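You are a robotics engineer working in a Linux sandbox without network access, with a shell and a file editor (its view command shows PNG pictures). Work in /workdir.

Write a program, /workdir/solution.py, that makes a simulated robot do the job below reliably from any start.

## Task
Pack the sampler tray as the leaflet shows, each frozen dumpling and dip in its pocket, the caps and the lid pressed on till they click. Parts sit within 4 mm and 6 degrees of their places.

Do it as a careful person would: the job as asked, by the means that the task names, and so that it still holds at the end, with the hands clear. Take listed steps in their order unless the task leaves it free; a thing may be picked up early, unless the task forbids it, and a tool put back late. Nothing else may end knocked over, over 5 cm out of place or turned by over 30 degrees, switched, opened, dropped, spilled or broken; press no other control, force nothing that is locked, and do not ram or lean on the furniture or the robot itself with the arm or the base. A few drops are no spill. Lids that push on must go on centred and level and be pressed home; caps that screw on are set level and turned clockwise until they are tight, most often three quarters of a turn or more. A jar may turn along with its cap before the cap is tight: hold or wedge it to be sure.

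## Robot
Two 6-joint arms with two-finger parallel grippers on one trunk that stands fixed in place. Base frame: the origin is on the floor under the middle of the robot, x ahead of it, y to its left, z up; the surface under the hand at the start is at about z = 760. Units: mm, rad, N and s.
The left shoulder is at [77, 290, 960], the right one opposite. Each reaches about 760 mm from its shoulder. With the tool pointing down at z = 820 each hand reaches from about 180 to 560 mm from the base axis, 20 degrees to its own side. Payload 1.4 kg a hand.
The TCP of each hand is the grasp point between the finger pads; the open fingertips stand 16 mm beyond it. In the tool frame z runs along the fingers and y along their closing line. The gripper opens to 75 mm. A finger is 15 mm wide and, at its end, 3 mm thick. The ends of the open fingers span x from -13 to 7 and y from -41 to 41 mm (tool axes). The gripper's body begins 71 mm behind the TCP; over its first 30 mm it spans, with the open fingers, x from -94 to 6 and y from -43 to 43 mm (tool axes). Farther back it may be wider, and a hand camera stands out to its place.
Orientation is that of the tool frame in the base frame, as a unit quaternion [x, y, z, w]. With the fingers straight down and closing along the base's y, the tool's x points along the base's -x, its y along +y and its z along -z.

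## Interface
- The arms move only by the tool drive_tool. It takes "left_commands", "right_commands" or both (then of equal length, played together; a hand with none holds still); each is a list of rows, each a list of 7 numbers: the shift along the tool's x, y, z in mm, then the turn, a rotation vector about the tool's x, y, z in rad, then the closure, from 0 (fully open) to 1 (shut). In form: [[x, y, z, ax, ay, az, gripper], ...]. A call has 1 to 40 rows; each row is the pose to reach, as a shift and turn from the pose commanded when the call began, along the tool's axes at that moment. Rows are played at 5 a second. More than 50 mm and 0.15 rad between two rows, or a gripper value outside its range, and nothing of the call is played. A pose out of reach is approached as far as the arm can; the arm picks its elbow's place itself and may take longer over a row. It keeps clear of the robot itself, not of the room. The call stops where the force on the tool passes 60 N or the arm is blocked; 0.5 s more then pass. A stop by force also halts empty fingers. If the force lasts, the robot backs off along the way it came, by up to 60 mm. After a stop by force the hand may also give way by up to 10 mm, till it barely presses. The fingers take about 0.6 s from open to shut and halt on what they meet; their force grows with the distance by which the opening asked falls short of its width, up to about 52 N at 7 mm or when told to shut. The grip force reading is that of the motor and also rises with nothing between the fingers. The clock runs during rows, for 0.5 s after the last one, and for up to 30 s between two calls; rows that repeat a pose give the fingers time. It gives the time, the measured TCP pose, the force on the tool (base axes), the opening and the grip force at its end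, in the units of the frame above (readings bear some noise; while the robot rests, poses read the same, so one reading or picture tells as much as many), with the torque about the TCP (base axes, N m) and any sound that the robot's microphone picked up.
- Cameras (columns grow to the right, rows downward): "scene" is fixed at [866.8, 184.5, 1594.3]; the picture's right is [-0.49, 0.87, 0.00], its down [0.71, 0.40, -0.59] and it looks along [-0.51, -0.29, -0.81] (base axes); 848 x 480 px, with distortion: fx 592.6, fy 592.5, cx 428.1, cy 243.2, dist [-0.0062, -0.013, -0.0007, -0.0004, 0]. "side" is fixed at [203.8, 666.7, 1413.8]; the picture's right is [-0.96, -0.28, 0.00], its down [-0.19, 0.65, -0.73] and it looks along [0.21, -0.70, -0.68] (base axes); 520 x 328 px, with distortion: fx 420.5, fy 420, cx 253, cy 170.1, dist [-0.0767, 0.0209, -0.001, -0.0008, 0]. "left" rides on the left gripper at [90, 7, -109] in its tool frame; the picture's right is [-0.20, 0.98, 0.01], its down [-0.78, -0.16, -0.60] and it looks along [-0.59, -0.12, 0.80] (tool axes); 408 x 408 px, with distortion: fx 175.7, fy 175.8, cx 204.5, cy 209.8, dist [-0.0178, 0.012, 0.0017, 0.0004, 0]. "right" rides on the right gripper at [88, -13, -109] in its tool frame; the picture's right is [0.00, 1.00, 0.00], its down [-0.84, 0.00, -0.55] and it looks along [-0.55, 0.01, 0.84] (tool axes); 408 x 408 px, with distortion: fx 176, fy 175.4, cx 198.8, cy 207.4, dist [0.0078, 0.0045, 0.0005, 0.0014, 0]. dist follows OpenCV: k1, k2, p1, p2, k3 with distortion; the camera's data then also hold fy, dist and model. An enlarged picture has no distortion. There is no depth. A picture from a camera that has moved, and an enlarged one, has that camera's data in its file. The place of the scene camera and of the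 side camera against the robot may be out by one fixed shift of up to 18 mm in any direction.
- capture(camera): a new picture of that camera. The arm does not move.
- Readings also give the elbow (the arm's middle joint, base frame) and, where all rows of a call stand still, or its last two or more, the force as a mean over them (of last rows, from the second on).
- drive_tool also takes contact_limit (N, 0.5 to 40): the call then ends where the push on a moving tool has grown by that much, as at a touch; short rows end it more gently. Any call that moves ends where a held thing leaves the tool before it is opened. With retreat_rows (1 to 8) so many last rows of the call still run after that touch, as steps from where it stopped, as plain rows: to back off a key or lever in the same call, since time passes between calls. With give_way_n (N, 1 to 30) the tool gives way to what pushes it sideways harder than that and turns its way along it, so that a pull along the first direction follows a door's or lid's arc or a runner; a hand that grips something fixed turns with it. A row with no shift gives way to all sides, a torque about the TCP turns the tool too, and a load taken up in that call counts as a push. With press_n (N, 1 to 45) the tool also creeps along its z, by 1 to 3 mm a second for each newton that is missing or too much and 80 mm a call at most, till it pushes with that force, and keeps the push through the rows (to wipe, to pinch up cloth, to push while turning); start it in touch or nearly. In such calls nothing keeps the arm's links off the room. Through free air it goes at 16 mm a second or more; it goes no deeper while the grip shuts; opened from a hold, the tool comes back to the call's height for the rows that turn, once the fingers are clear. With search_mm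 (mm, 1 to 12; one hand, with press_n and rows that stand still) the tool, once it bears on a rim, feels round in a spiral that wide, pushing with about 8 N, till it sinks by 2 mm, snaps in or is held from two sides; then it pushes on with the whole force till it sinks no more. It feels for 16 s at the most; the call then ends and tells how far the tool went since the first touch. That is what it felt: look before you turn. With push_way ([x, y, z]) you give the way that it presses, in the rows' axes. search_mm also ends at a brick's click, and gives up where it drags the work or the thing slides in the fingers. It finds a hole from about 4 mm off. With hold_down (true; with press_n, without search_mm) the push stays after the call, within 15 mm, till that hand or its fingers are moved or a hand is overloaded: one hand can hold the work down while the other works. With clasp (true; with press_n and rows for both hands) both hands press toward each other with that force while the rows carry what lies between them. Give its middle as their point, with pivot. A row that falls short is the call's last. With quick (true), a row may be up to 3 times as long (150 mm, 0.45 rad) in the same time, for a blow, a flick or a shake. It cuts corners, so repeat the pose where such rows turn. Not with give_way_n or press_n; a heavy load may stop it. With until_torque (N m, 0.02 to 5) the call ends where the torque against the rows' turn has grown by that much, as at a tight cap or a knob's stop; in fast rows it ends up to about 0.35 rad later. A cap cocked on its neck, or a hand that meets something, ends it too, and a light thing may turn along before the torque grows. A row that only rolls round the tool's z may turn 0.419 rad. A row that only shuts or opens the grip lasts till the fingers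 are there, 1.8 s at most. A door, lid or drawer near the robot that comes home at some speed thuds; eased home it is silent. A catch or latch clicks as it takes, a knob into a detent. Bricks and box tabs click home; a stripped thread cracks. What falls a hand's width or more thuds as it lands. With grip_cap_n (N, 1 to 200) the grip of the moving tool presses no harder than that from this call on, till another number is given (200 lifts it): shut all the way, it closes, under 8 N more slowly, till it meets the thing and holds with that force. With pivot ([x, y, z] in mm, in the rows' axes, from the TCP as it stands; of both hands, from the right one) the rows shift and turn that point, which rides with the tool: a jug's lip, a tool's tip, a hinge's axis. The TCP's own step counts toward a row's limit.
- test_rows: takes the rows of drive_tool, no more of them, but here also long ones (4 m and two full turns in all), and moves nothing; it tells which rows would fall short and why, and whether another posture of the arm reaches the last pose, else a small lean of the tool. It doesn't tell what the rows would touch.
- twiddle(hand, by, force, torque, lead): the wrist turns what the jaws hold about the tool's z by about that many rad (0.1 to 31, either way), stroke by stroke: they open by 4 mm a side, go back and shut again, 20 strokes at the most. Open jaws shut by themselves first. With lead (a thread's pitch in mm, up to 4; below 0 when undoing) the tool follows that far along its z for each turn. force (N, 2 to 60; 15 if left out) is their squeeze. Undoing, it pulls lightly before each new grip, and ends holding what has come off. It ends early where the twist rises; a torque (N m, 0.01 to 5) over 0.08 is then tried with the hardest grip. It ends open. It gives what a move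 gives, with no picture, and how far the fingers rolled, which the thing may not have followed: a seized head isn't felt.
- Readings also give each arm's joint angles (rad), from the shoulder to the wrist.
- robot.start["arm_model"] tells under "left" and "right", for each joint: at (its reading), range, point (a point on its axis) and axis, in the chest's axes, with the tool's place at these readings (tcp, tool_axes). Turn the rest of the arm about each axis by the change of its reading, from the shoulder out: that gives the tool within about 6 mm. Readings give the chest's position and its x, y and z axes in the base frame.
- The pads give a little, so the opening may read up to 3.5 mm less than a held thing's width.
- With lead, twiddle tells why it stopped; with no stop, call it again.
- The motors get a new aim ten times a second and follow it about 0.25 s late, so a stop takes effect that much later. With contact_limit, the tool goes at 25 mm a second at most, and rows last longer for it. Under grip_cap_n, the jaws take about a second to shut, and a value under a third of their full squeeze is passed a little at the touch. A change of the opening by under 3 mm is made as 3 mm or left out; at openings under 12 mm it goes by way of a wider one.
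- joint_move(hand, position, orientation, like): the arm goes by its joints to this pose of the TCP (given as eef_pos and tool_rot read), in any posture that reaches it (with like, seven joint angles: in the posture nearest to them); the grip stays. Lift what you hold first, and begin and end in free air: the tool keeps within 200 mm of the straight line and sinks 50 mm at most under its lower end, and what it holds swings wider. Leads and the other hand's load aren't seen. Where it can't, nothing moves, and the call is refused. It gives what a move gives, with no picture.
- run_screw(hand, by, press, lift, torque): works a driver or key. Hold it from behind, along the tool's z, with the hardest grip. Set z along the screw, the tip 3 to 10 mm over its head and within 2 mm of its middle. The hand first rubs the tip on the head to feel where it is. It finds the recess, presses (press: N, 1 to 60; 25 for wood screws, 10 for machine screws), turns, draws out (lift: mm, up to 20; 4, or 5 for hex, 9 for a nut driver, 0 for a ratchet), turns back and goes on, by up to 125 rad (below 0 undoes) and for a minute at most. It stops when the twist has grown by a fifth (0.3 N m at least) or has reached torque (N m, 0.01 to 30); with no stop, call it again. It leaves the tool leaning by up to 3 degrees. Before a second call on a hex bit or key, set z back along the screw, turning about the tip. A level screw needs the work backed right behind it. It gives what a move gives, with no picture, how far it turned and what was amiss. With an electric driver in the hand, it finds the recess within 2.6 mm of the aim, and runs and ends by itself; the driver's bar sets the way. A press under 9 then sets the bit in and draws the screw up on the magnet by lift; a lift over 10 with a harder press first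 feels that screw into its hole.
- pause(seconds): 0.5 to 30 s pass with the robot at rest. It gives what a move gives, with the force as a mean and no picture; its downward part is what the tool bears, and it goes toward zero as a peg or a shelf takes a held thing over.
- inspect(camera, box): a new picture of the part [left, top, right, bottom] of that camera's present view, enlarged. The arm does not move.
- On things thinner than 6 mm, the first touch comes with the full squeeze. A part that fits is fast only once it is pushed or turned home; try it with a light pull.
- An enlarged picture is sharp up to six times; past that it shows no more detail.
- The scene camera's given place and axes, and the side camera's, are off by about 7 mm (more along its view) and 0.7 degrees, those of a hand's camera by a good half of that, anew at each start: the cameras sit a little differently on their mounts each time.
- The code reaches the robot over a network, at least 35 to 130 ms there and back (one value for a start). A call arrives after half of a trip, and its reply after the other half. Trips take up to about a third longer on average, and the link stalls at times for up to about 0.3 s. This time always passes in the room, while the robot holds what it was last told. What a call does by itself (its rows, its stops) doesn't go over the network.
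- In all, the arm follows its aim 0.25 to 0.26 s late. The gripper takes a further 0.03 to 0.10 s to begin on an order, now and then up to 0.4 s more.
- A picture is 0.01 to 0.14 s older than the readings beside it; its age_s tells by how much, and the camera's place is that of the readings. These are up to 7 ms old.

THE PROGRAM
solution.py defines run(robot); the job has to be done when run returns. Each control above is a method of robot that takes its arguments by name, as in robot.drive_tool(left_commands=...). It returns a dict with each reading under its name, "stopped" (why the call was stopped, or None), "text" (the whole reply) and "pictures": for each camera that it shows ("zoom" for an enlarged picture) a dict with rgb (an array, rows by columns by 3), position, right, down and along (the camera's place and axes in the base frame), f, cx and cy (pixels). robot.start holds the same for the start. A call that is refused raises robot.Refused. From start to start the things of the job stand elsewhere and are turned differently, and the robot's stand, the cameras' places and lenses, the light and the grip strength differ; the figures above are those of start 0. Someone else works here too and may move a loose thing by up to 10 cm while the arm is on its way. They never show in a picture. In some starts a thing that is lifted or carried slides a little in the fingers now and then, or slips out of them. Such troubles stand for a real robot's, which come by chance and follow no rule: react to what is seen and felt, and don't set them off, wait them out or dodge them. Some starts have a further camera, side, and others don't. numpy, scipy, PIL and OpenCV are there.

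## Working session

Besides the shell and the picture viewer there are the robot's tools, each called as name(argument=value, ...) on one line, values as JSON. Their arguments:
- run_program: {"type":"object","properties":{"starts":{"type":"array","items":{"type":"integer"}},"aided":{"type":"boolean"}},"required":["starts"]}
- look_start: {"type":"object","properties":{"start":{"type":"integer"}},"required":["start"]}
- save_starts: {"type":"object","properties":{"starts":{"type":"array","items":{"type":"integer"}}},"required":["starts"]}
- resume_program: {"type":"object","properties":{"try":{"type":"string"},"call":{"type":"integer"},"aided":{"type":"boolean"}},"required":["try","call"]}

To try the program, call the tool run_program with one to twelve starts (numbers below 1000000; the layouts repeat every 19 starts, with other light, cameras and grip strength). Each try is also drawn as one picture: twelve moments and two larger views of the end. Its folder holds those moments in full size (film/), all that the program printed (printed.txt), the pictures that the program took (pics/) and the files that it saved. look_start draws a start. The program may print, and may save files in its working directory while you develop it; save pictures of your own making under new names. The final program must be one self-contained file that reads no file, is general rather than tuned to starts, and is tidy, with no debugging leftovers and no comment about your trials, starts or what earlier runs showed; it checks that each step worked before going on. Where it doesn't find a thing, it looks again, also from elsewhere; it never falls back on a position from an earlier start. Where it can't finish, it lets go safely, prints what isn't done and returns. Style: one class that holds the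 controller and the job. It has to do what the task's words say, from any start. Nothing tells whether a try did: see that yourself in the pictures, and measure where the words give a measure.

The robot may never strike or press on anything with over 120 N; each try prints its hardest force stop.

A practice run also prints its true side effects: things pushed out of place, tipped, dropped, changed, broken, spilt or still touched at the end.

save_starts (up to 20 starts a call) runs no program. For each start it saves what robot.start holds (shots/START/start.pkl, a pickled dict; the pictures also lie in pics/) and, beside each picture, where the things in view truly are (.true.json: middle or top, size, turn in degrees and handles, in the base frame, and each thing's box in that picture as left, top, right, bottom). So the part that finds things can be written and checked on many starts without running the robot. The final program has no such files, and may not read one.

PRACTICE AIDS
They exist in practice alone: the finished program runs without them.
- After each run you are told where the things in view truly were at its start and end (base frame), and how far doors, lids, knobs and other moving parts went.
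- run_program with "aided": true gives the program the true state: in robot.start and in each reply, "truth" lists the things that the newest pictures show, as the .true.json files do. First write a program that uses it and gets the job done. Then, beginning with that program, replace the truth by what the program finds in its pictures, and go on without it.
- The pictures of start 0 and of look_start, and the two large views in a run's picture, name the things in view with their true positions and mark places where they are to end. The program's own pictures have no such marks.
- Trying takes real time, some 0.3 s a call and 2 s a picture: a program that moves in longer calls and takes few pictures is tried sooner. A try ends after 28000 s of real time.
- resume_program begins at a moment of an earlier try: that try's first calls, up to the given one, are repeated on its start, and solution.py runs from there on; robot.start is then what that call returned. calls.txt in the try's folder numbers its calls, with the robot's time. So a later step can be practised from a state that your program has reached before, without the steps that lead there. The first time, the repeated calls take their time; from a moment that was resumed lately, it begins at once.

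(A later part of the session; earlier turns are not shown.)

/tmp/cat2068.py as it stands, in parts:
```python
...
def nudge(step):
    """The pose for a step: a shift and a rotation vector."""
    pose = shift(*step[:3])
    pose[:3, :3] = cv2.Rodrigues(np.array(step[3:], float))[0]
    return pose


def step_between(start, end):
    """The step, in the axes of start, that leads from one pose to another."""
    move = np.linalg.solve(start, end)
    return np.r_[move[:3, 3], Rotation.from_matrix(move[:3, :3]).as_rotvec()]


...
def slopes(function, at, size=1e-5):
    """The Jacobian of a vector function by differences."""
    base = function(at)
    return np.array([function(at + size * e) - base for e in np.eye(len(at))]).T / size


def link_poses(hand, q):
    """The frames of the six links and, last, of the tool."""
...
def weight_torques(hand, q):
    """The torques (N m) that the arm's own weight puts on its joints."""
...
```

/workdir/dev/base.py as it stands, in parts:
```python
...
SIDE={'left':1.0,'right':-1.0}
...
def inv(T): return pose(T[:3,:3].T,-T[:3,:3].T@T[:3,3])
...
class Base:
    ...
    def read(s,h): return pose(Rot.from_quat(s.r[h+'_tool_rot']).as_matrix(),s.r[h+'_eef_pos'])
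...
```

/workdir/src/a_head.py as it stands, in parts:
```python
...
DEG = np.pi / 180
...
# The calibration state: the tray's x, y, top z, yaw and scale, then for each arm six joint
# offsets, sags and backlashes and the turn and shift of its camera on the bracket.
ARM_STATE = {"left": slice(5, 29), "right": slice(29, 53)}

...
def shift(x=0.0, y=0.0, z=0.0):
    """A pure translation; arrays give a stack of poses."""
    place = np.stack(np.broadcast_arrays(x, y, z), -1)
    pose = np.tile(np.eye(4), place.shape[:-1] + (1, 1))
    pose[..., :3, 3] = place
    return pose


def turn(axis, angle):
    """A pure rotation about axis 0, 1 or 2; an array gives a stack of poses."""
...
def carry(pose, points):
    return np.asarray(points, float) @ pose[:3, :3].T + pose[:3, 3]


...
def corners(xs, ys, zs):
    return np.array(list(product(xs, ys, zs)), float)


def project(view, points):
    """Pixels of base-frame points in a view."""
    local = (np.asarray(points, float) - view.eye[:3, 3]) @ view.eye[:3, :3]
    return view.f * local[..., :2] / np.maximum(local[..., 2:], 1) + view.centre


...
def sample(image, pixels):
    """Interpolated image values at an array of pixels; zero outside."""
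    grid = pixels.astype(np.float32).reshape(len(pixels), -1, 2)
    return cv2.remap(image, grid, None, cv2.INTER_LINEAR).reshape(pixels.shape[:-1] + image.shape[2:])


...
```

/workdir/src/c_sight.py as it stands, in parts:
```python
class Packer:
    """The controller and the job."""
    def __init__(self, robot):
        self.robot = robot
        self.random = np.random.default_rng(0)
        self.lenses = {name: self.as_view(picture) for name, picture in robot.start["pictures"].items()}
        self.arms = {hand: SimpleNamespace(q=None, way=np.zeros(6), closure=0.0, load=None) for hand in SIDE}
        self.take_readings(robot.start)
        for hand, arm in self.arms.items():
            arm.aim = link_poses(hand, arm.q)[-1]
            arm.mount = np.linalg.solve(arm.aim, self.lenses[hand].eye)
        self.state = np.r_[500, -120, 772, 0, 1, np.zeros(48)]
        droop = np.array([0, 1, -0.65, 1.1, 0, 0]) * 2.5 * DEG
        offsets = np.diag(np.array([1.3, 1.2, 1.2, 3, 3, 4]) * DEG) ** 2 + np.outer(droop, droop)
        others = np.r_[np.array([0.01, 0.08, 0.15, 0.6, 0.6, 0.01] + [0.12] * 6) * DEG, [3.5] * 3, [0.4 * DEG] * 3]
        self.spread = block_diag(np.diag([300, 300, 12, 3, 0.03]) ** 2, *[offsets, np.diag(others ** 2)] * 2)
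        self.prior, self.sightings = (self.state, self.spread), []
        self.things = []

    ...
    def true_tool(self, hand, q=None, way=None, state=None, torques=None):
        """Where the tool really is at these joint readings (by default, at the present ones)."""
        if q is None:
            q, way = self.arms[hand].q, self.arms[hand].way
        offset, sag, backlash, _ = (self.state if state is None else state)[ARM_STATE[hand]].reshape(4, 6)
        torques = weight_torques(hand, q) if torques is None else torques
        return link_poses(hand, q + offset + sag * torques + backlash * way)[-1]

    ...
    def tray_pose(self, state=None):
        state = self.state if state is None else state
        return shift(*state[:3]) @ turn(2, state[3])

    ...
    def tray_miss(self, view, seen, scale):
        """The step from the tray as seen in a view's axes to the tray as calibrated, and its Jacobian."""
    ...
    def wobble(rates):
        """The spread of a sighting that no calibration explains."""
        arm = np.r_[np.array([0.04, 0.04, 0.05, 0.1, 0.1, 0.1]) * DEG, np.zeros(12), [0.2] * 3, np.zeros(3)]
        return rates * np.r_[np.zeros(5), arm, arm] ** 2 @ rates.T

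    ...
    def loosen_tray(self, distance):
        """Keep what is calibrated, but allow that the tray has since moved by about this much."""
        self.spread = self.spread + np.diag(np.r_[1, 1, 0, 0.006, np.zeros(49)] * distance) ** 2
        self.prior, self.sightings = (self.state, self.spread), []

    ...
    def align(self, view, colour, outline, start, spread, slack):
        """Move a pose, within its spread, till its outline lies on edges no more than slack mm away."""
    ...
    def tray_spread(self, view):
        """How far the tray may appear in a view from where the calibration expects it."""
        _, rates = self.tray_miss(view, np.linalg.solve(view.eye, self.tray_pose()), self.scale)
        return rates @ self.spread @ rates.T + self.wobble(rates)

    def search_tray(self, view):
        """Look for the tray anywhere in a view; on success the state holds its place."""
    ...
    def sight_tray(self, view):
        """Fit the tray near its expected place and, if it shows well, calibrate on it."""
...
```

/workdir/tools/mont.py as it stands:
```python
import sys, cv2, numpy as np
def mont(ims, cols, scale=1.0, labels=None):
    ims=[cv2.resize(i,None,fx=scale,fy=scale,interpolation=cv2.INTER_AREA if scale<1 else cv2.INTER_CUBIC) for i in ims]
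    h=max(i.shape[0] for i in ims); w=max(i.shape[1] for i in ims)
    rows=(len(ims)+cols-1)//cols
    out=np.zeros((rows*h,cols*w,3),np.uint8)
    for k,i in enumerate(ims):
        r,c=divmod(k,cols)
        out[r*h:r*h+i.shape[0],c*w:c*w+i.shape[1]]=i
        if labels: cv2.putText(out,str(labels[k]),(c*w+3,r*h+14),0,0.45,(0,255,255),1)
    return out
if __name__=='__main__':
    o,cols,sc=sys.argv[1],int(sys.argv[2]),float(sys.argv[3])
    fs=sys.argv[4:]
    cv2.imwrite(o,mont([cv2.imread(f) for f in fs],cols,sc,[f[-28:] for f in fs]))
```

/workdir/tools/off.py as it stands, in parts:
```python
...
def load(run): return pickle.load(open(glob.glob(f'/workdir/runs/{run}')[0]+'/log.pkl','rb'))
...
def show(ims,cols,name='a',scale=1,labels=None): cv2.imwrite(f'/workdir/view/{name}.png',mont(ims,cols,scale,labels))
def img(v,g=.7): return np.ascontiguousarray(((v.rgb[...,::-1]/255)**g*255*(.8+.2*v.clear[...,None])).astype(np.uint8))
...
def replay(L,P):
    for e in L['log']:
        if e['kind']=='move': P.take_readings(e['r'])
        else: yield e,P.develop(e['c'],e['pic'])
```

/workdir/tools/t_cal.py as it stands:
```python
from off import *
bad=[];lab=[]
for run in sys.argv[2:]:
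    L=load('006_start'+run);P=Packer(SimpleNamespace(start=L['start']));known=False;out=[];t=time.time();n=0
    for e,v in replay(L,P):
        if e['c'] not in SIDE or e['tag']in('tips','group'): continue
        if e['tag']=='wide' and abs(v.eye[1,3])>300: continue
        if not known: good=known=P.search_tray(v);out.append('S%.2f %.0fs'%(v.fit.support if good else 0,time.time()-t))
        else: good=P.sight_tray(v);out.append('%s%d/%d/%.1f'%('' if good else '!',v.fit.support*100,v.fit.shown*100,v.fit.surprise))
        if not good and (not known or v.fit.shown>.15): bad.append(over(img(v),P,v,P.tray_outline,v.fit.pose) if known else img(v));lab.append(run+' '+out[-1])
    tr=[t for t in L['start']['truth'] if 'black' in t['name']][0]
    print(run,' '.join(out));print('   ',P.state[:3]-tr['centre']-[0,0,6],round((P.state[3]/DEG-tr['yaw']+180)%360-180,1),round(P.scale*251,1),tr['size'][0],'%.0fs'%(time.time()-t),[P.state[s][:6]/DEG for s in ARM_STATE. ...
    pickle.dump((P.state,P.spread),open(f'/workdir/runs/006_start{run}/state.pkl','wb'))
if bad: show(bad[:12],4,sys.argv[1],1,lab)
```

```bash
cd /workdir/tools && cat > t_model.py <<'EOF'
from off import *
from scipy.optimize import least_squares
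from scipy.linalg import sqrtm
for run in sys.argv[1:]:
    L=load('006_start'+run);P=Packer(SimpleNamespace(start=L['start']));known=False
    for e,v in replay(L,P):
        if e['c'] not in SIDE or e['tag']in('tips','group'): continue
        if e['tag']=='wide' and abs(v.eye[1,3])>300: continue
        if not known: known=P.search_tray(v)
        else: P.sight_tray(v)
    tr=[t for t in L['start']['truth'] if 'black' in t['name']][0]
    S=P.sightings
    for s in S:
        _,r=P.tray_miss(s,s.seen,s.scale);s.S=np.real(sqrtm(np.linalg.inv(np.linalg.inv(s.fit.stiffness)+P.wobble(r))));s.tau=weight_torques(s.hand,s.q);s.read=link_poses(s.hand,s.q)[-1]
    pickle.dump((S,{h:P.arms[h].mount for h in SIDE},tr),open(f'/workdir/runs/006_start{run}/sight.pkl','wb'))
    for name,pin,ws,fr in(('free',0,0,0),('pin',1,0,0),('pin+shift',1,1,0),('pin+frac',1,0,1),('pin+both',1,1,1)):
        a=np.r_[np.array([1.5,3,3,4,3,4,.01,.08,.15,.6,.6,.01]+[.12]*6)*DEG,[3.5]*3,[.4*DEG]*3,[15*ws]*3]
        sg=np.r_[[.4,.4,.4,.3*DEG,.002] if pin else [50,50,50,.1,.03],a,a,fr]
        m=np.r_[np.array(tr['centre'])+[0,0,5.8],tr['yaw']*DEG,tr['size'][0]/251,np.zeros(55)]
        def res(y):
            X=m+y*sg;o=[];W=P.tray_pose(X)
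            for s in S:
                x=X[5:32] if s.hand=='left' else X[32:59]
                T=link_poses(s.hand,s.q+x[:6]+x[6:12]*s.tau+x[12:18]*s.way)[-1];T[:3,3]+=X[59]*(T[:3,3]-s.read[:3,3])+x[24:27]
                E=np.linalg.solve(T@P.arms[s.hand].mount@nudge(x[18:24]),W);E[:3,3]*=s.scale/X[4]
                o.append(s.S@step_between(s.seen,E))
            return np.r_[np.ravel(o),y]
        r=least_squares(res,np.zeros(60),max_nfev=6,method='lm') if 0 else None
        y=np.zeros(60)
        for it in range(4): J=slopes(res,y,1e-4);y=y-np.linalg.lstsq(J,res(y),rcond=None)[0]
        X=m+y*sg;e=res(y)
        print(run,'%-10s'%name,'%.0f %.0f'%((e[:-60]**2).sum(),y@y),'f%.2f'%X[59],X[5:11]/DEG,X[29:32].round(0),X[32:38]/DEG,X[56:59].round(0))
EOF
(python t_model.py 22 24 26 > /tmp/a.txt 2>&1 &) ; python t_model.py 27 28 32; sleep 5; cat /tmp/a.txt
```

```text
27 free       56 22 f0.00 [-1.14 -0.94  0.83  5.41 -0.42  4.21] [0. 0. 0.] [ 2.1  -1.04  0.59  1.66  2.85 -1.43] [0. 0. 0.]
27 pin        247 106 f0.00 [-1.57  0.81 -0.4   4.99 -0.31  3.46] [0. 0. 0.] [ 1.36  0.39 -1.23  1.74  2.81 -1.84] [0. 0. 0.]
27 pin+shift  47 29 f0.00 [ 0.14 -1.05  0.28  6.07 -0.42  4.27] [21.  6. -8.] [ 1.05 -0.67  0.18  1.69  2.84 -1.28] [ 7.  2. -3.]
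27 pin+frac   209 87 f-0.18 [-1.83 -0.36 -0.24  4.98 -0.33  3.3 ] [0. 0. 0.] [ 1.34  0.16 -0.97  1.73  2.82 -1.9 ] [0. 0. 0.]
27 pin+both   47 27 f-0.06 [ 0.18 -1.23  0.08  6.04 -0.43  4.27] [20.  7. -7.] [ 1.01 -0.73  0.22  1.69  2.85 -1.28] [ 7.  2. -2.]
28 free       81 21 f0.00 [ 1.44 -0.8   0.35  0.08  1.4  -2.24] [0. 0. 0.] [-1.67 -0.35  0.24  3.36 -0.8   5.65] [0. 0. 0.]
28 pin        209 71 f0.00 [ 0.38 -1.16  0.99 -0.24  1.37 -2.42] [0. 0. 0.] [-1.13  2.25 -3.44  4.04 -0.77  5.38] [0. 0. 0.]
28 pin+shift  83 20 f0.00 [ 0.04 -0.91  0.52 -0.01  1.39 -2.25] [-1. -4. -3.] [-0.28 -0.23  0.13  3.42 -0.8   5.66] [13. -5. -4.]
28 pin+frac   208 68 f0.18 [ 0.4  -0.98  0.84 -0.16  1.37 -2.38] [0. 0. 0.] [-1.02  2.53 -3.11  3.96 -0.77  5.45] [0. 0. 0.]
28 pin+both   81 20 f0.13 [-0.02 -0.86  0.49  0.04  1.39 -2.22] [-2. -6. -3.] [-0.2   0.18  0.08  3.37 -0.79  5.65] [13. -6. -3.]
32 free       75 21 f0.00 [-2.28 -0.47  1.44  1.2  -1.21 -1.97] [0. 0. 0.] [ 1.98 -0.5   0.06 -2.66  0.8   1.28] [0. 0. 0.]
32 pin        234 77 f0.00 [-1.08  0.69  0.22  1.1  -1.25 -1.87] [0. 0. 0.] [ 1.18 -2.81  3.08 -3.45  0.76  1.5 ] [0. 0. 0.]
32 pin+shift  73 18 f0.00 [-0.68 -0.56  1.39  1.37 -1.21 -1.93] [ 4. -1. -3.] [ 0.44 -0.39 -0.01 -2.77  0.8   1.29] [-13.  -2.  -0.]
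32 pin+frac   224 78 f-0.21 [-1.21  0.49  0.37  0.95 -1.27 -2.  ] [0. 0. 0.] [ 1.38 -2.55  3.08 -3.47  0.76  1.69] [0. 0. 0.]
32 pin+both   73 18 f-0.02 [-0.68 -0.59  1.4   1.36 -1.21 -1.93] [ 4. -1. -3.] [ 0.44 -0.35 -0.02 -2.77  0.8   1.29] [-13.  -2.  -0.]
22 free       69 20 f0.00 [ 1.37 -0.81  0.07  2.92  1.57  2.97] [0. 0. 0.] [-0.96 -0.35  0.19  4.48 -0.23 -3.33] [0. 0. 0.]
22 pin        291 100 f0.00 [ 0.05  0.14 -1.34  3.13  1.61  2.44] [0. 0. 0.] [-0.9   3.19 -4.35  4.65 -0.25 -3.97] [0. 0. 0.]
22 pin+shift  69 21 f0.00 [ 0.69 -0.84  0.03  3.01  1.57  2.97] [11.  1. -4.] [-0.28 -0.33  0.2   4.42 -0.23 -3.34] [18.  2. -3.]
22 pin+frac   286 102 f-0.08 [ 0.01 -0.13 -1.15  3.07  1.61  2.41] [0. 0. 0.] [-0.97  2.94 -4.28  4.66 -0.23 -4.04] [0. 0. 0.]
22 pin+both   68 21 f-0.02 [ 0.69 -0.87  0.03  3.02  1.57  2.97] [10.  2. -4.] [-0.28 -0.4   0.23  4.42 -0.23 -3.34] [18.  2. -3.]
24 free       65 22 f0.00 [ 0.38 -0.53  0.47 -4.72  1.3   6.58] [0. 0. 0.] [-0.79 -0.44  0.14 -3.25  0.31 -0.14] [0. 0. 0.]
24 pin        390 155 f0.00 [ 0.59 -3.76  3.77 -4.5   1.43  7.27] [0. 0. 0.] [ 0.54 -1.95  1.79 -3.72  0.38  0.72] [0. 0. 0.]
24 pin+shift  65 25 f0.00 [-0.16 -0.52  0.44 -4.7   1.3   6.63] [-21.   1.   2.] [-0.14 -0.43  0.09 -3.22  0.31 -0.09] [-15.   0.   1.]
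24 pin+frac   339 157 f-0.28 [ 0.59 -2.96  3.51 -4.68  1.55  7.39] [0. 0. 0.] [ 0.64 -0.98  1.36 -3.85  0.4   0.7 ] [0. 0. 0.]
24 pin+both   64 25 f-0.05 [-0.16 -0.39  0.41 -4.71  1.32  6.64] [-21.   1.   2.] [-0.15 -0.35  0.1  -3.28  0.31 -0.1 ] [-14.   1.   2.]
26 free       207 17 f0.00 [-2.33 -0.23  0.24 -0.32 -2.72  2.58] [0. 0. 0.] [ 1.47 -1.01  0.71 -4.36  1.12 -0.7 ] [0. 0. 0.]
26 pin        445 131 f0.00 [-1.24 -0.31  0.32 -0.4  -2.67  2.68] [0. 0. 0.] [ 1.04 -3.44  4.58 -5.01  1.12 -0.18] [0. 0. 0.]
26 pin+shift  187 16 f0.00 [-1.21 -0.82 -0.51  1.11 -2.71  2.56] [-3.  1. -8.] [ 0.25 -0.72  0.64 -4.7   1.14 -0.76] [-17.   2.   4.]
26 pin+frac   425 131 f-0.20 [-1.26 -0.17  0.28 -0.66 -2.67  2.68] [0. 0. 0.] [ 1.19 -2.83  4.7  -5.25  1.14 -0.06] [0. 0. 0.]
26 pin+both   187 16 f0.04 [-1.18 -0.82 -0.46  1.1  -2.71  2.57] [-3.  1. -8.] [ 0.24 -0.85  0.64 -4.68  1.14 -0.76] [-18.   2.   4.]
```

```bash
cd /workdir/src && python - <<'EOF'
import re
s=open('a_head.py').read()
s=s.replace('''# offsets, sags and backlashes and the turn and shift of its camera on the bracket.
ARM_STATE = {"left": slice(5, 29), "right": slice(29, 53)}''','''# offsets, sags and backlashes, the step of its camera on the bracket and the shift of its shoulder.
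ARM_STATE = {"left": slice(5, 32), "right": slice(32, 59)}''')
open('a_head.py','w').write(s)
s=open('c_sight.py').read()
a=s.index('        self.state = np.r_[500');b=s.index('        self.prior, self.sightings = (self.state, self.spread), []\n        self.things')
s=s[:a]+'''        self.state = np.r_[500, -120, 772, 0, 1, np.zeros(54)]
        joints = np.array([0.8, 0.8, 0.8, 3.5, 2, 4] + [0.01, 0.08, 0.15, 0.6, 0.6, 0.01] + [0.12] * 6) * DEG
        errors = np.diag(np.r_[joints, [3.5] * 3, [0.4 * DEG] * 3, 2, 4, 2])
        errors[24:, 3] = 14, 0, -2.7  # the TCP is read far better than the wrist's pitch
        self.spread = block_diag(np.diag([300, 300, 12, 3, 0.03]) ** 2, errors @ errors.T, errors @ errors.T)
'''+s[b:]
s=s.replace('''        offset, sag, backlash, _ = (self.state if state is None else state)[ARM_STATE[hand]].reshape(4, 6)
        torques = weight_torques(hand, q) if torques is None else torques
        return link_poses(hand, q + offset + sag * torques + backlash * way)[-1]''','''        errors = (self.state if state is None else state)[ARM_STATE[hand]]
        torques = weight_torques(hand, q) if torques is None else torques
        return shift(*errors[24:]) @ link_poses(hand, q + errors[:6] + errors[6:12] * torques + errors[12:18] * way)[-1]''')
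s=s.replace('[18:])','[18:24])').replace('[0.2] * 3, np.zeros(3)]','[0.2] * 3, np.zeros(6)]').replace('np.zeros(49)','np.zeros(55)')
open('c_sight.py','w').write(s)
EOF
cd ../tools && sed -i 's/^        if not good and (not known/        if good: V.append((e,v.eye.copy(),P.tray_pose(),P.scale))\n&/; s/known=False;out=\[\]/known=False;V=[];out=[]/' t_cal.py && cat >> off.py <<'EOF'
def calibrated(run,tags=None):
    """Packer with final calibration, views with eyes refined on the tray, truth mapped into its frame."""
    L=load('006_start'+run);P=Packer(SimpleNamespace(start=L['start']));P.state,P.spread=pickle.load(open(f'/workdir/runs/006_start{run}/state.pkl','rb'));V=[]
    for e,v in replay(L,P):
        if tags and e['tag'] not in tags: continue
        v.tag=e['tag'];v.c=e['c'];v.good=False
        if v.hand:
            f=P.align(v,'grey',P.tray_outline,P.tray_pose(),P.tray_spread(v),3)
            if f.support>.7 and f.shown>.3: v.eye=P.tray_pose()@np.linalg.solve(f.pose,v.eye);v.good=True
        V.append(v)
    T=[t for t in L['start']['truth'] if 'tilt' in t];tr=[t for t in T if 'black' in t['name']][0]
    for t in T: t['pose']=shift(*(np.array(t['centre'][:2])-tr['centre'][:2]+P.state[:2]),P.table+t['foot_top_z'][0]-tr['foot_top_z'][0])@turn(2,t['yaw']*DEG)
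    return P,V,T
def crop(v,X,size=300,m=1.25):
    px=project(v,X);c=(px.min(0)+px.max(0))/2;r=np.ptp(px,axis=0).max()/2*m;k=size/2/r
    A=np.array([[k,0,size/2-k*c[0]],[0,k,size/2-k*c[1]]])
    return SimpleNamespace(**{**vars(v),'rgb':np.clip(cv2.warpAffine(v.rgb,A,(size,size),flags=cv2.INTER_CUBIC),0,255),'clear':cv2.warpAffine(v.clear,A,(size,size)),'f':v.f*k,'centre':A@[*v.centre,1],'guides':{}})
EOF
(python t_cal.py a 20 22 24 26 27 28 > /tmp/a.txt 2>&1 &) ; python t_cal.py b 29 31 32 34 37 | grep '^   '; sleep 12; grep '^   ' /tmp/a.txt
cat > t_close.py <<'EOF'
from off import *
C={k:[] for k in('dumpling','pot','cap','lid')}
for run in '20 22 24 26 27 28 29 31 32 34 37'.split():
    P,V,T=calibrated(run)
    print(run,round(P.scale,3),[(t['name'][-3:],(np.array(t['size'])/P.scale).round(1).tolist()) for t in {t['name'][-3:]:t for t in T}.values()])
    for t in T:
        k=t['name'].split()[-1]
        if k not in C: continue
        s=np.array(t['size'])/2;X=carry(t['pose'],corners((-s[0],s[0]),(-s[1],s[1]),(0,2*s[2])))
        o=[]
        for v in V:
            px=project(v,X)
            if sample(v.clear,project(v,(X+X.mean(0)*.3)/1.3)).mean()>(.9 if k!='lid' else .7): o.append((v.f/np.linalg.norm(X.mean(0)-v.eye[:3,3]),img(crop(v,X,260 if k!='lid' else 520,1.0),.9)))
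        C[k]+=sorted(o,key=lambda a:-a[0])[:1]
f=lambda k,n:[a[1] for a in sorted(C[k],key=lambda a:-a[0])[:n]]
show(f('dumpling',12)+f('pot',6)+f('cap',6),6,'a');show(f('lid',6),3,'b')
EOF
python t_close.py
```

```text
    [ 2.2  -1.16  1.01] -0.2 245.4 246.0 7s [array([ 0.03, -0.61,  0.28,  0.85,  0.38,  1.72]), array([ 0.08,  0.03, -0.1 , -0.08,  0.85, -1.38])]
    [2.78 1.44 0.41] 0.5 237.7 238.0 7s [array([-0.42, -0.36, -0.39,  1.54, -0.21,  0.47]), array([-0.16, -0.08, -0.65,  3.4 , -0.48, -3.13])]
    [1.74 0.05 1.62] -0.2 243.6 244.0 7s [array([-0.49, -0.41,  0.85,  1.46, -1.21, -1.91]), array([ 0.28, -0.31, -0.01, -2.84,  0.82,  1.3 ])]
    [-0.36 -0.49  1.6 ] -0.4 243.4 245.0 6s [array([ 0.94, -0.52,  0.09,  3.74,  3.1 ,  2.49]), array([-0.56, -0.73,  0.41,  1.45, -0.41,  0.71])]
    [-0.38  3.24  0.08] 0.3 239.8 240.0 7s [array([ 0.17, -1.03,  0.31, -0.99,  2.38,  0.99]), array([ 0.14, -0.35, -0.09, -0.57,  0.12,  1.26])]
    [ 0.68 -1.58  0.24] -0.2 255.1 256.0 6s [array([ 0.05, -0.36,  0.05,  0.46,  0.59, -2.71]), array([-0.66, -0.65,  0.48,  0.82, -0.39, -4.23])]
    [ 0.84 -1.47  0.21] 0.1 250.0 250.0 7s [array([ 0.67, -0.74,  0.03,  2.92,  1.58,  2.97]), array([-0.25, -0.3 ,  0.08,  4.47, -0.2 , -3.32])]
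    [ 2.47 -1.38  1.41] -0.1 240.7 241.0 8s [array([-0.08, -0.44,  0.2 , -4.71,  1.31,  6.65]), array([-0.2 , -0.33,  0.01, -3.2 ,  0.31, -0.09])]
    [ 0.98 -7.57  1.89] -0.8 241.1 241.0 7s [array([-0.55, -0.57, -0.29,  0.52, -2.71,  2.52]), array([-0.45, -0.68,  0.44, -4.68,  1.14, -0.75])]
    [-0.14 -6.43  1.72] -0.3 237.3 239.0 7s [array([ 0.53, -0.89,  0.14,  6.  , -0.42,  4.29]), array([ 0.72, -0.62,  0.06,  1.66,  2.84, -1.25])]
    [0.71 4.56 1.95] -0.0 255.5 257.0 8s [array([ 0.09, -0.53,  0.21, -0.07,  1.42, -2.23]), array([-0.34, -0.4 ,  0.16,  3.47, -0.81,  5.61])]
20 1.016 [('ray', [226.3, 206.7, 11.8]), ('ing', [52.2, 26.6, 30.5]), ('pot', [33.5, 33.5, 27.6]), ('cap', [37.4, 37.4, 9.8]), ('lid', [249.0, 147.6, 62.0])]
22 0.996 [('ray', [249.0, 199.8, 10.0]), ('ing', [52.2, 27.1, 30.1]), ('pot', [33.1, 33.1, 27.1]), ('cap', [37.1, 37.1, 10.0]), ('lid', [249.0, 147.6, 62.2])]
24 0.959 [('ray', [256.6, 203.4, 11.5]), ('ing', [52.1, 27.1, 30.2]), ('pot', [33.4, 33.4, 27.1]), ('cap', [37.5, 37.5, 10.4]), ('lid', [248.2, 147.1, 62.6])]
26 0.96 [('ray', [235.3, 234.3, 11.5]), ('ing', [53.1, 27.1, 30.2]), ('pot', [33.3, 33.3, 27.1]), ('cap', [37.5, 37.5, 10.4]), ('lid', [248.9, 147.9, 62.5])]
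27 0.945 [('ray', [251.8, 226.4, 11.6]), ('ing', [52.9, 27.5, 30.7]), ('pot', [33.9, 33.9, 27.5]), ('cap', [38.1, 38.1, 10.6]), ('lid', [249.7, 148.1, 62.4])]
28 1.018 [('ray', [236.7, 211.2, 10.8]), ('ing', [53.0, 26.5, 30.5]), ('pot', [33.4, 33.4, 27.5]), ('cap', [37.3, 37.3, 9.8]), ('lid', [249.5, 148.3, 62.9])]
29 0.978 [('ray', [245.5, 230.2, 10.2]), ('ing', [53.2, 26.6, 30.7]), ('pot', [33.8, 33.8, 27.6]), ('cap', [37.8, 37.8, 10.2]), ('lid', [249.6, 148.3, 62.4])]
31 0.947 [('ray', [245.0, 223.9, 11.6]), ('ing', [52.8, 27.5, 30.6]), ('pot', [33.8, 33.8, 27.5]), ('cap', [37.0, 37.0, 10.6]), ('lid', [249.3, 147.9, 62.3])]
32 0.971 [('ray', [244.2, 201.9, 10.3]), ('ing', [52.5, 26.8, 29.9]), ('pot', [33.0, 33.0, 26.8]), ('cap', [37.1, 37.1, 10.3]), ('lid', [248.3, 147.3, 61.8])]
34 0.97 [('ray', [232.0, 233.0, 11.3]), ('ing', [52.6, 26.8, 29.9]), ('pot', [34.0, 34.0, 27.8]), ('cap', [37.1, 37.1, 10.3]), ('lid', [249.5, 148.5, 62.9])]
37 0.955 [('ray', [240.8, 237.7, 11.5]), ('ing', [52.3, 27.2, 30.4]), ('pot', [33.5, 33.5, 27.2]), ('cap', [37.7, 37.7, 10.5]), ('lid', [249.2, 147.6, 62.8])]
```

View /workdir/view/a.png

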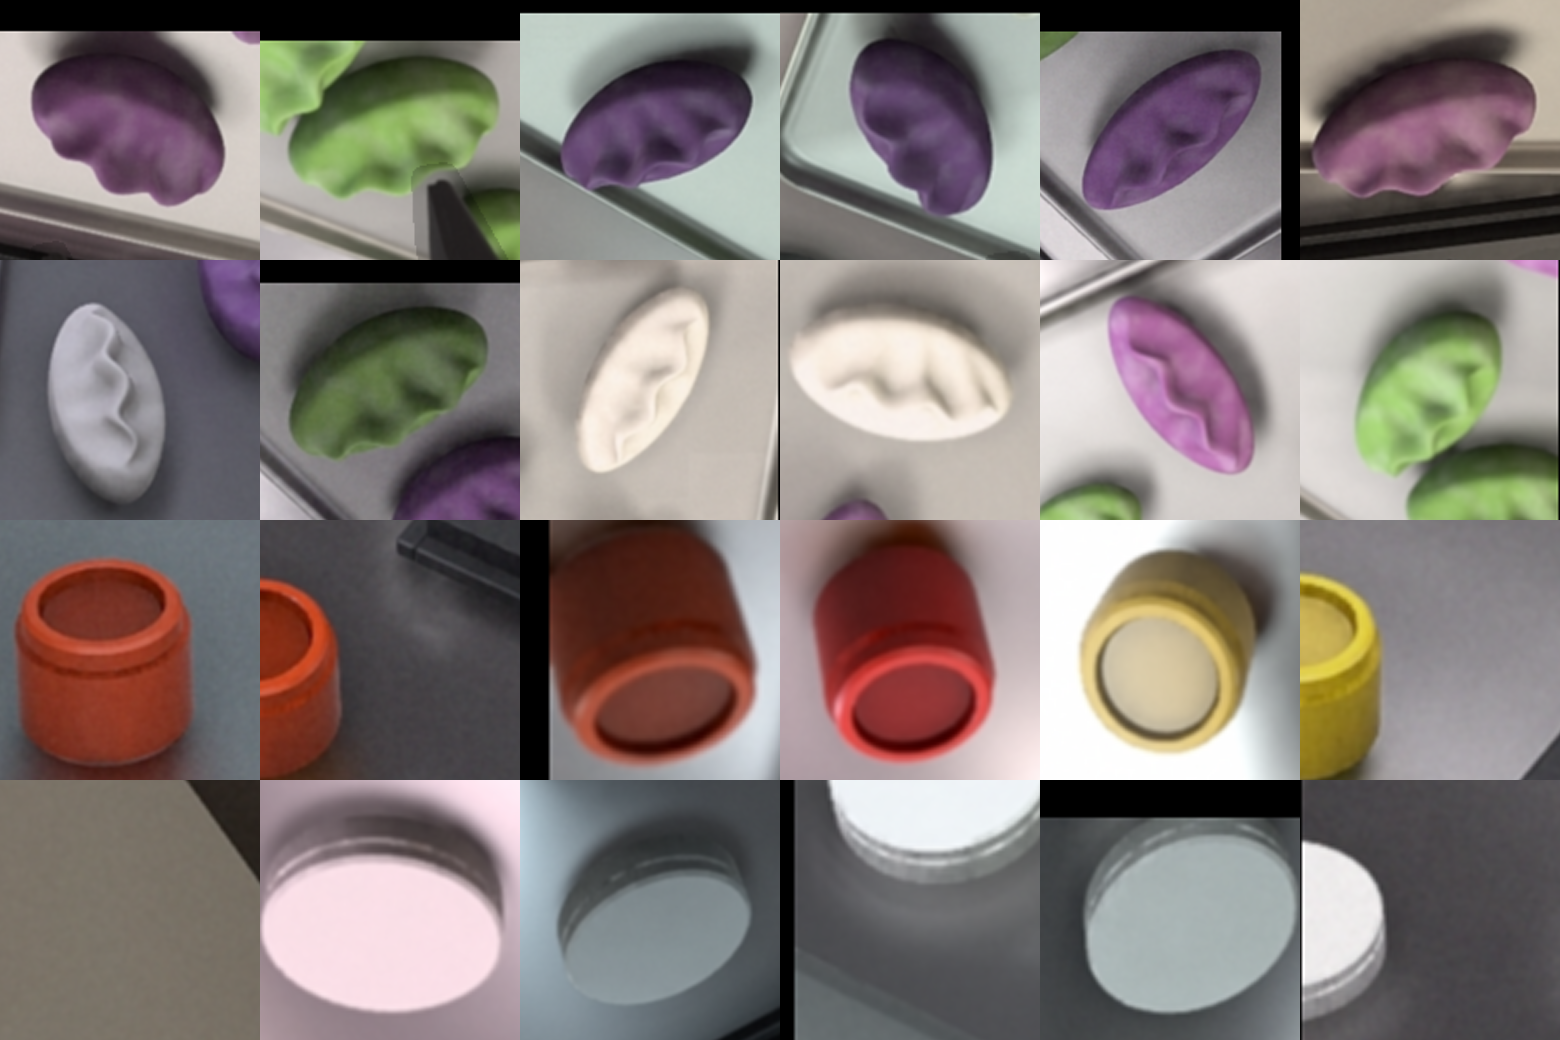

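View /workdir/view/b.png

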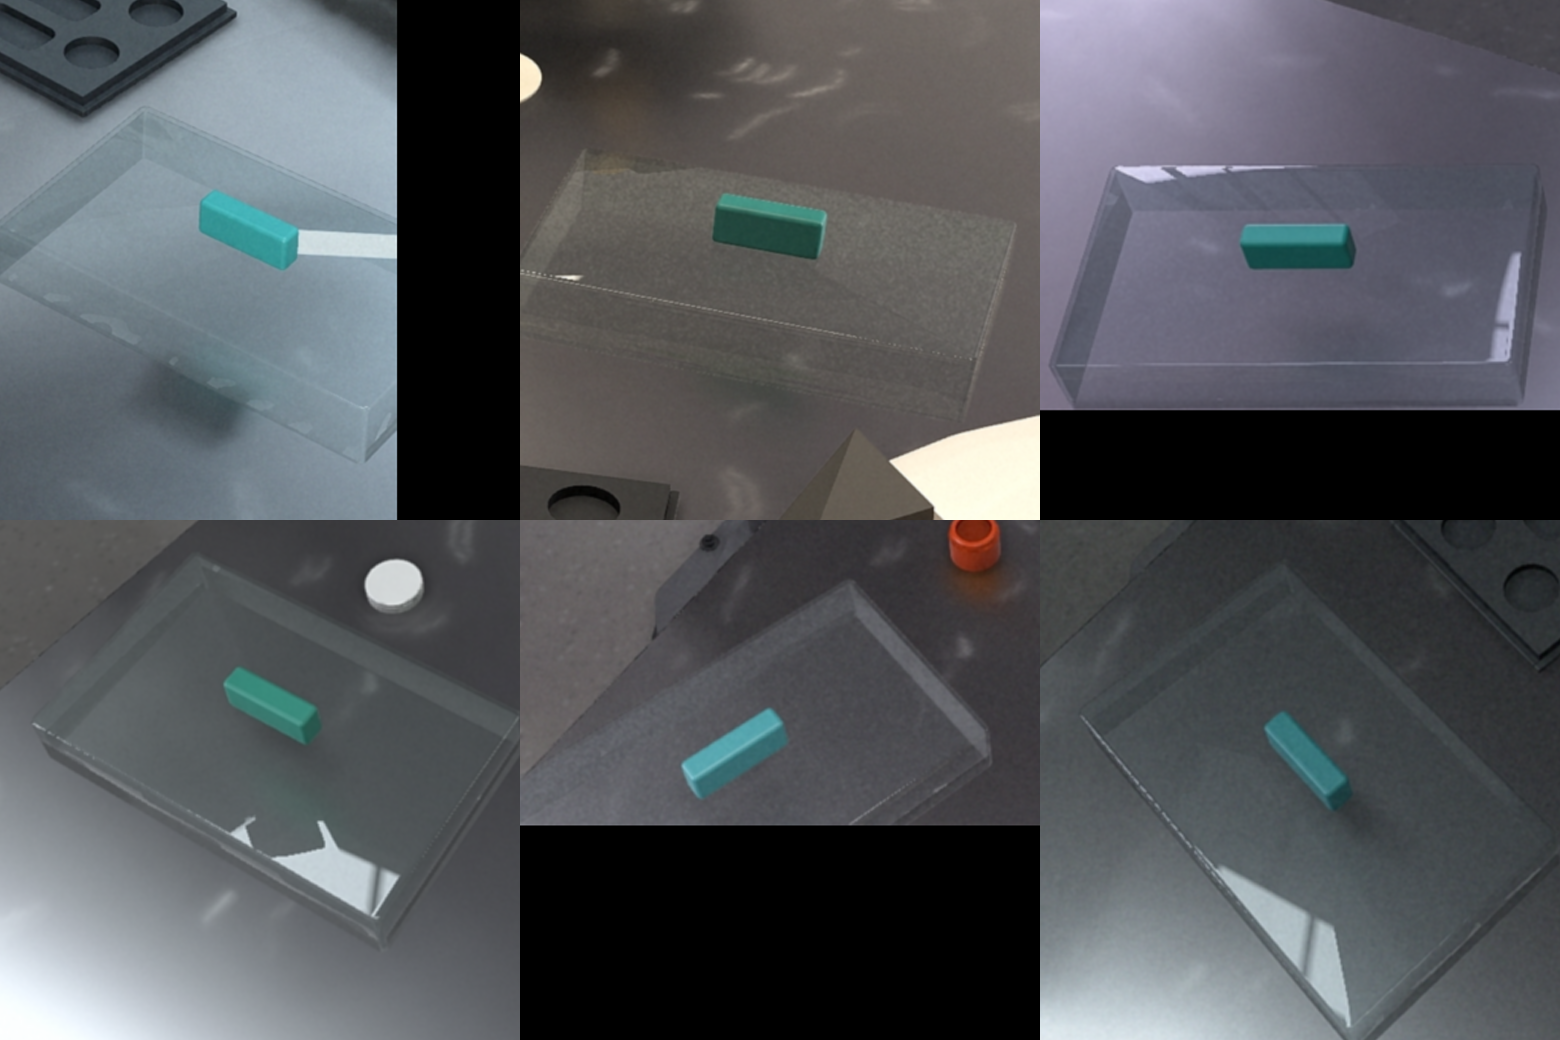

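```bash
cd /workdir/tools && cat > t_col.py <<'EOF'
from off import *
B=np.array([[2,-1,-1],[0,3**.5,-3**.5]]).T/2
def chroma(rgb,w):
    c=rgb/w;return (c@B)/(c.mean(-1,keepdims=True)+8)
col={'white dumpling':(255,255,255),'green dumpling':(0,255,0),'purple dumpling':(255,0,255),'red':(0,0,255),'yellow':(0,255,255),'cap':(255,160,160),'lid':(255,255,0),'dumpling tray':(90,90,90),'black':(60,60,140)}
ims=[np.zeros((800,800,3),np.uint8) for _ in range(2)];S={k:[] for k in col}
for run in '20 22 24 26 27 28 29 31 32 34 37'.split():
    P,V,T=calibrated(run)
    W={}
    for c,l in P.lenses.items():
        x=l.rgb.reshape(-1,3);x=x[(x.min(1)>40)&(x.max(1)<245)];W[c]=np.median(x/x.mean(1,keepdims=True),0)
    for v in V:
        if not v.good: continue
        x=sample(v.rgb,project(v,carry(P.tray_pose(),np.c_[LONG_POCKETS,np.zeros(9)]*P.scale)));x=x[x.min(1)>5];w2=np.median(x/x.mean(1,keepdims=True),0)
        for t in T:
            k=[k for k in col if k in t['name']][0];z=t['size'][2]-{'lid':9,'cap':0,'black':0,'dumpling tray':7}.get(k,13)
            px=project(v,carry(t['pose'],corners((-6,0,6),(-3,3),[z])) if 'tray' not in t['name'] else carry(t['pose'],corners((-140,0,140),(-120,-100,100,120),[0])))
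            px=px[sample(v.clear,px)>.99]
            if len(px)<4: continue
            for im,w in zip(ims,(W[v.c],w2)):
                c=np.median(chroma(sample(v.rgb,px),w),0)
                if im is ims[0]: S[k].append((np.arctan2(c[1],c[0])/DEG%360 if k!='red' else np.arctan2(c[1],c[0])/DEG,np.hypot(*c)))
                if np.isfinite(c).all(): cv2.circle(im,(int(300+c[0]*250),int(450-c[1]*250)),1,col[k],-1)
for k in S: print(k,np.percentile(S[k],(2,50,98),axis=0).T.ravel())
show(ims,2)
EOF
python t_col.py 2>&1 | grep -v -i warn
```

```text
white dumpling [  2.5   86.69 356.01   0.02   0.05   0.14]
green dumpling [ 84.28  92.94 111.29   0.24   0.42   0.52]
purple dumpling [266.51 287.05 307.     0.23   0.33   0.43]
red [-11.47   7.45  12.85   0.21   1.03   1.41]
yellow [38.09 47.88 55.75  0.28  0.75  1.09]
cap [ 29.26 185.46 277.52   0.02   0.06   0.17]
lid [167.89 178.01 188.32   0.33   0.55   0.76]
dumpling tray [ 11.01 189.73 353.59   0.01   0.05   0.15]
black [  6.43 212.37 353.58   0.01   0.05   0.15]
```

View /workdir/view/a.png

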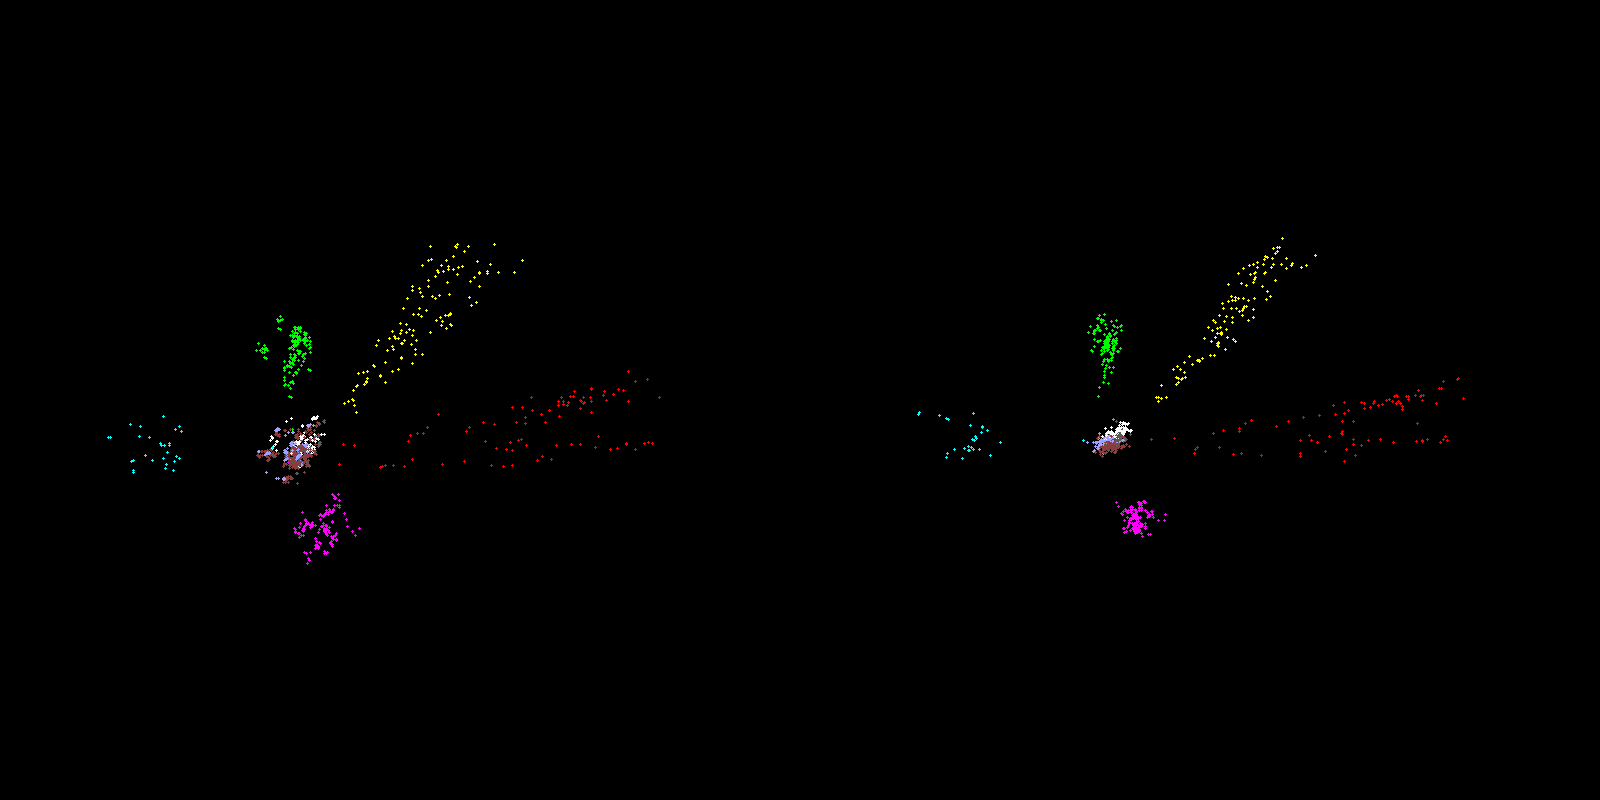

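```bash
cd /workdir/tools && cat > t_white.py <<'EOF'
from off import *
B=np.float32([[2,-1,-1],[0,3**.5,-3**.5]]).T/2
ims=[]
for run in '20 24 26 27 28 29 31 32 34 37'.split():
    P,V,T=calibrated(run,['group']);v=V[0]
    x=v.rgb[::4,::4].reshape(-1,3);x=x[(x.min(1)>40)&(x.max(1)<245)];w=np.median(x/x.mean(1,keepdims=True),0)
    c=v.rgb/w;ch=(c@B)/(c.mean(-1,keepdims=True)+8)
    warm=ch@np.float32([np.cos(.7),np.sin(.7)])
    ims+=[img(v,1),cv2.cvtColor(np.uint8(np.clip(100+warm*1500,0,255)),cv2.COLOR_GRAY2BGR)]
show(ims,4,'a',.85)
EOF
python t_white.py
```

```text
(no output)
```

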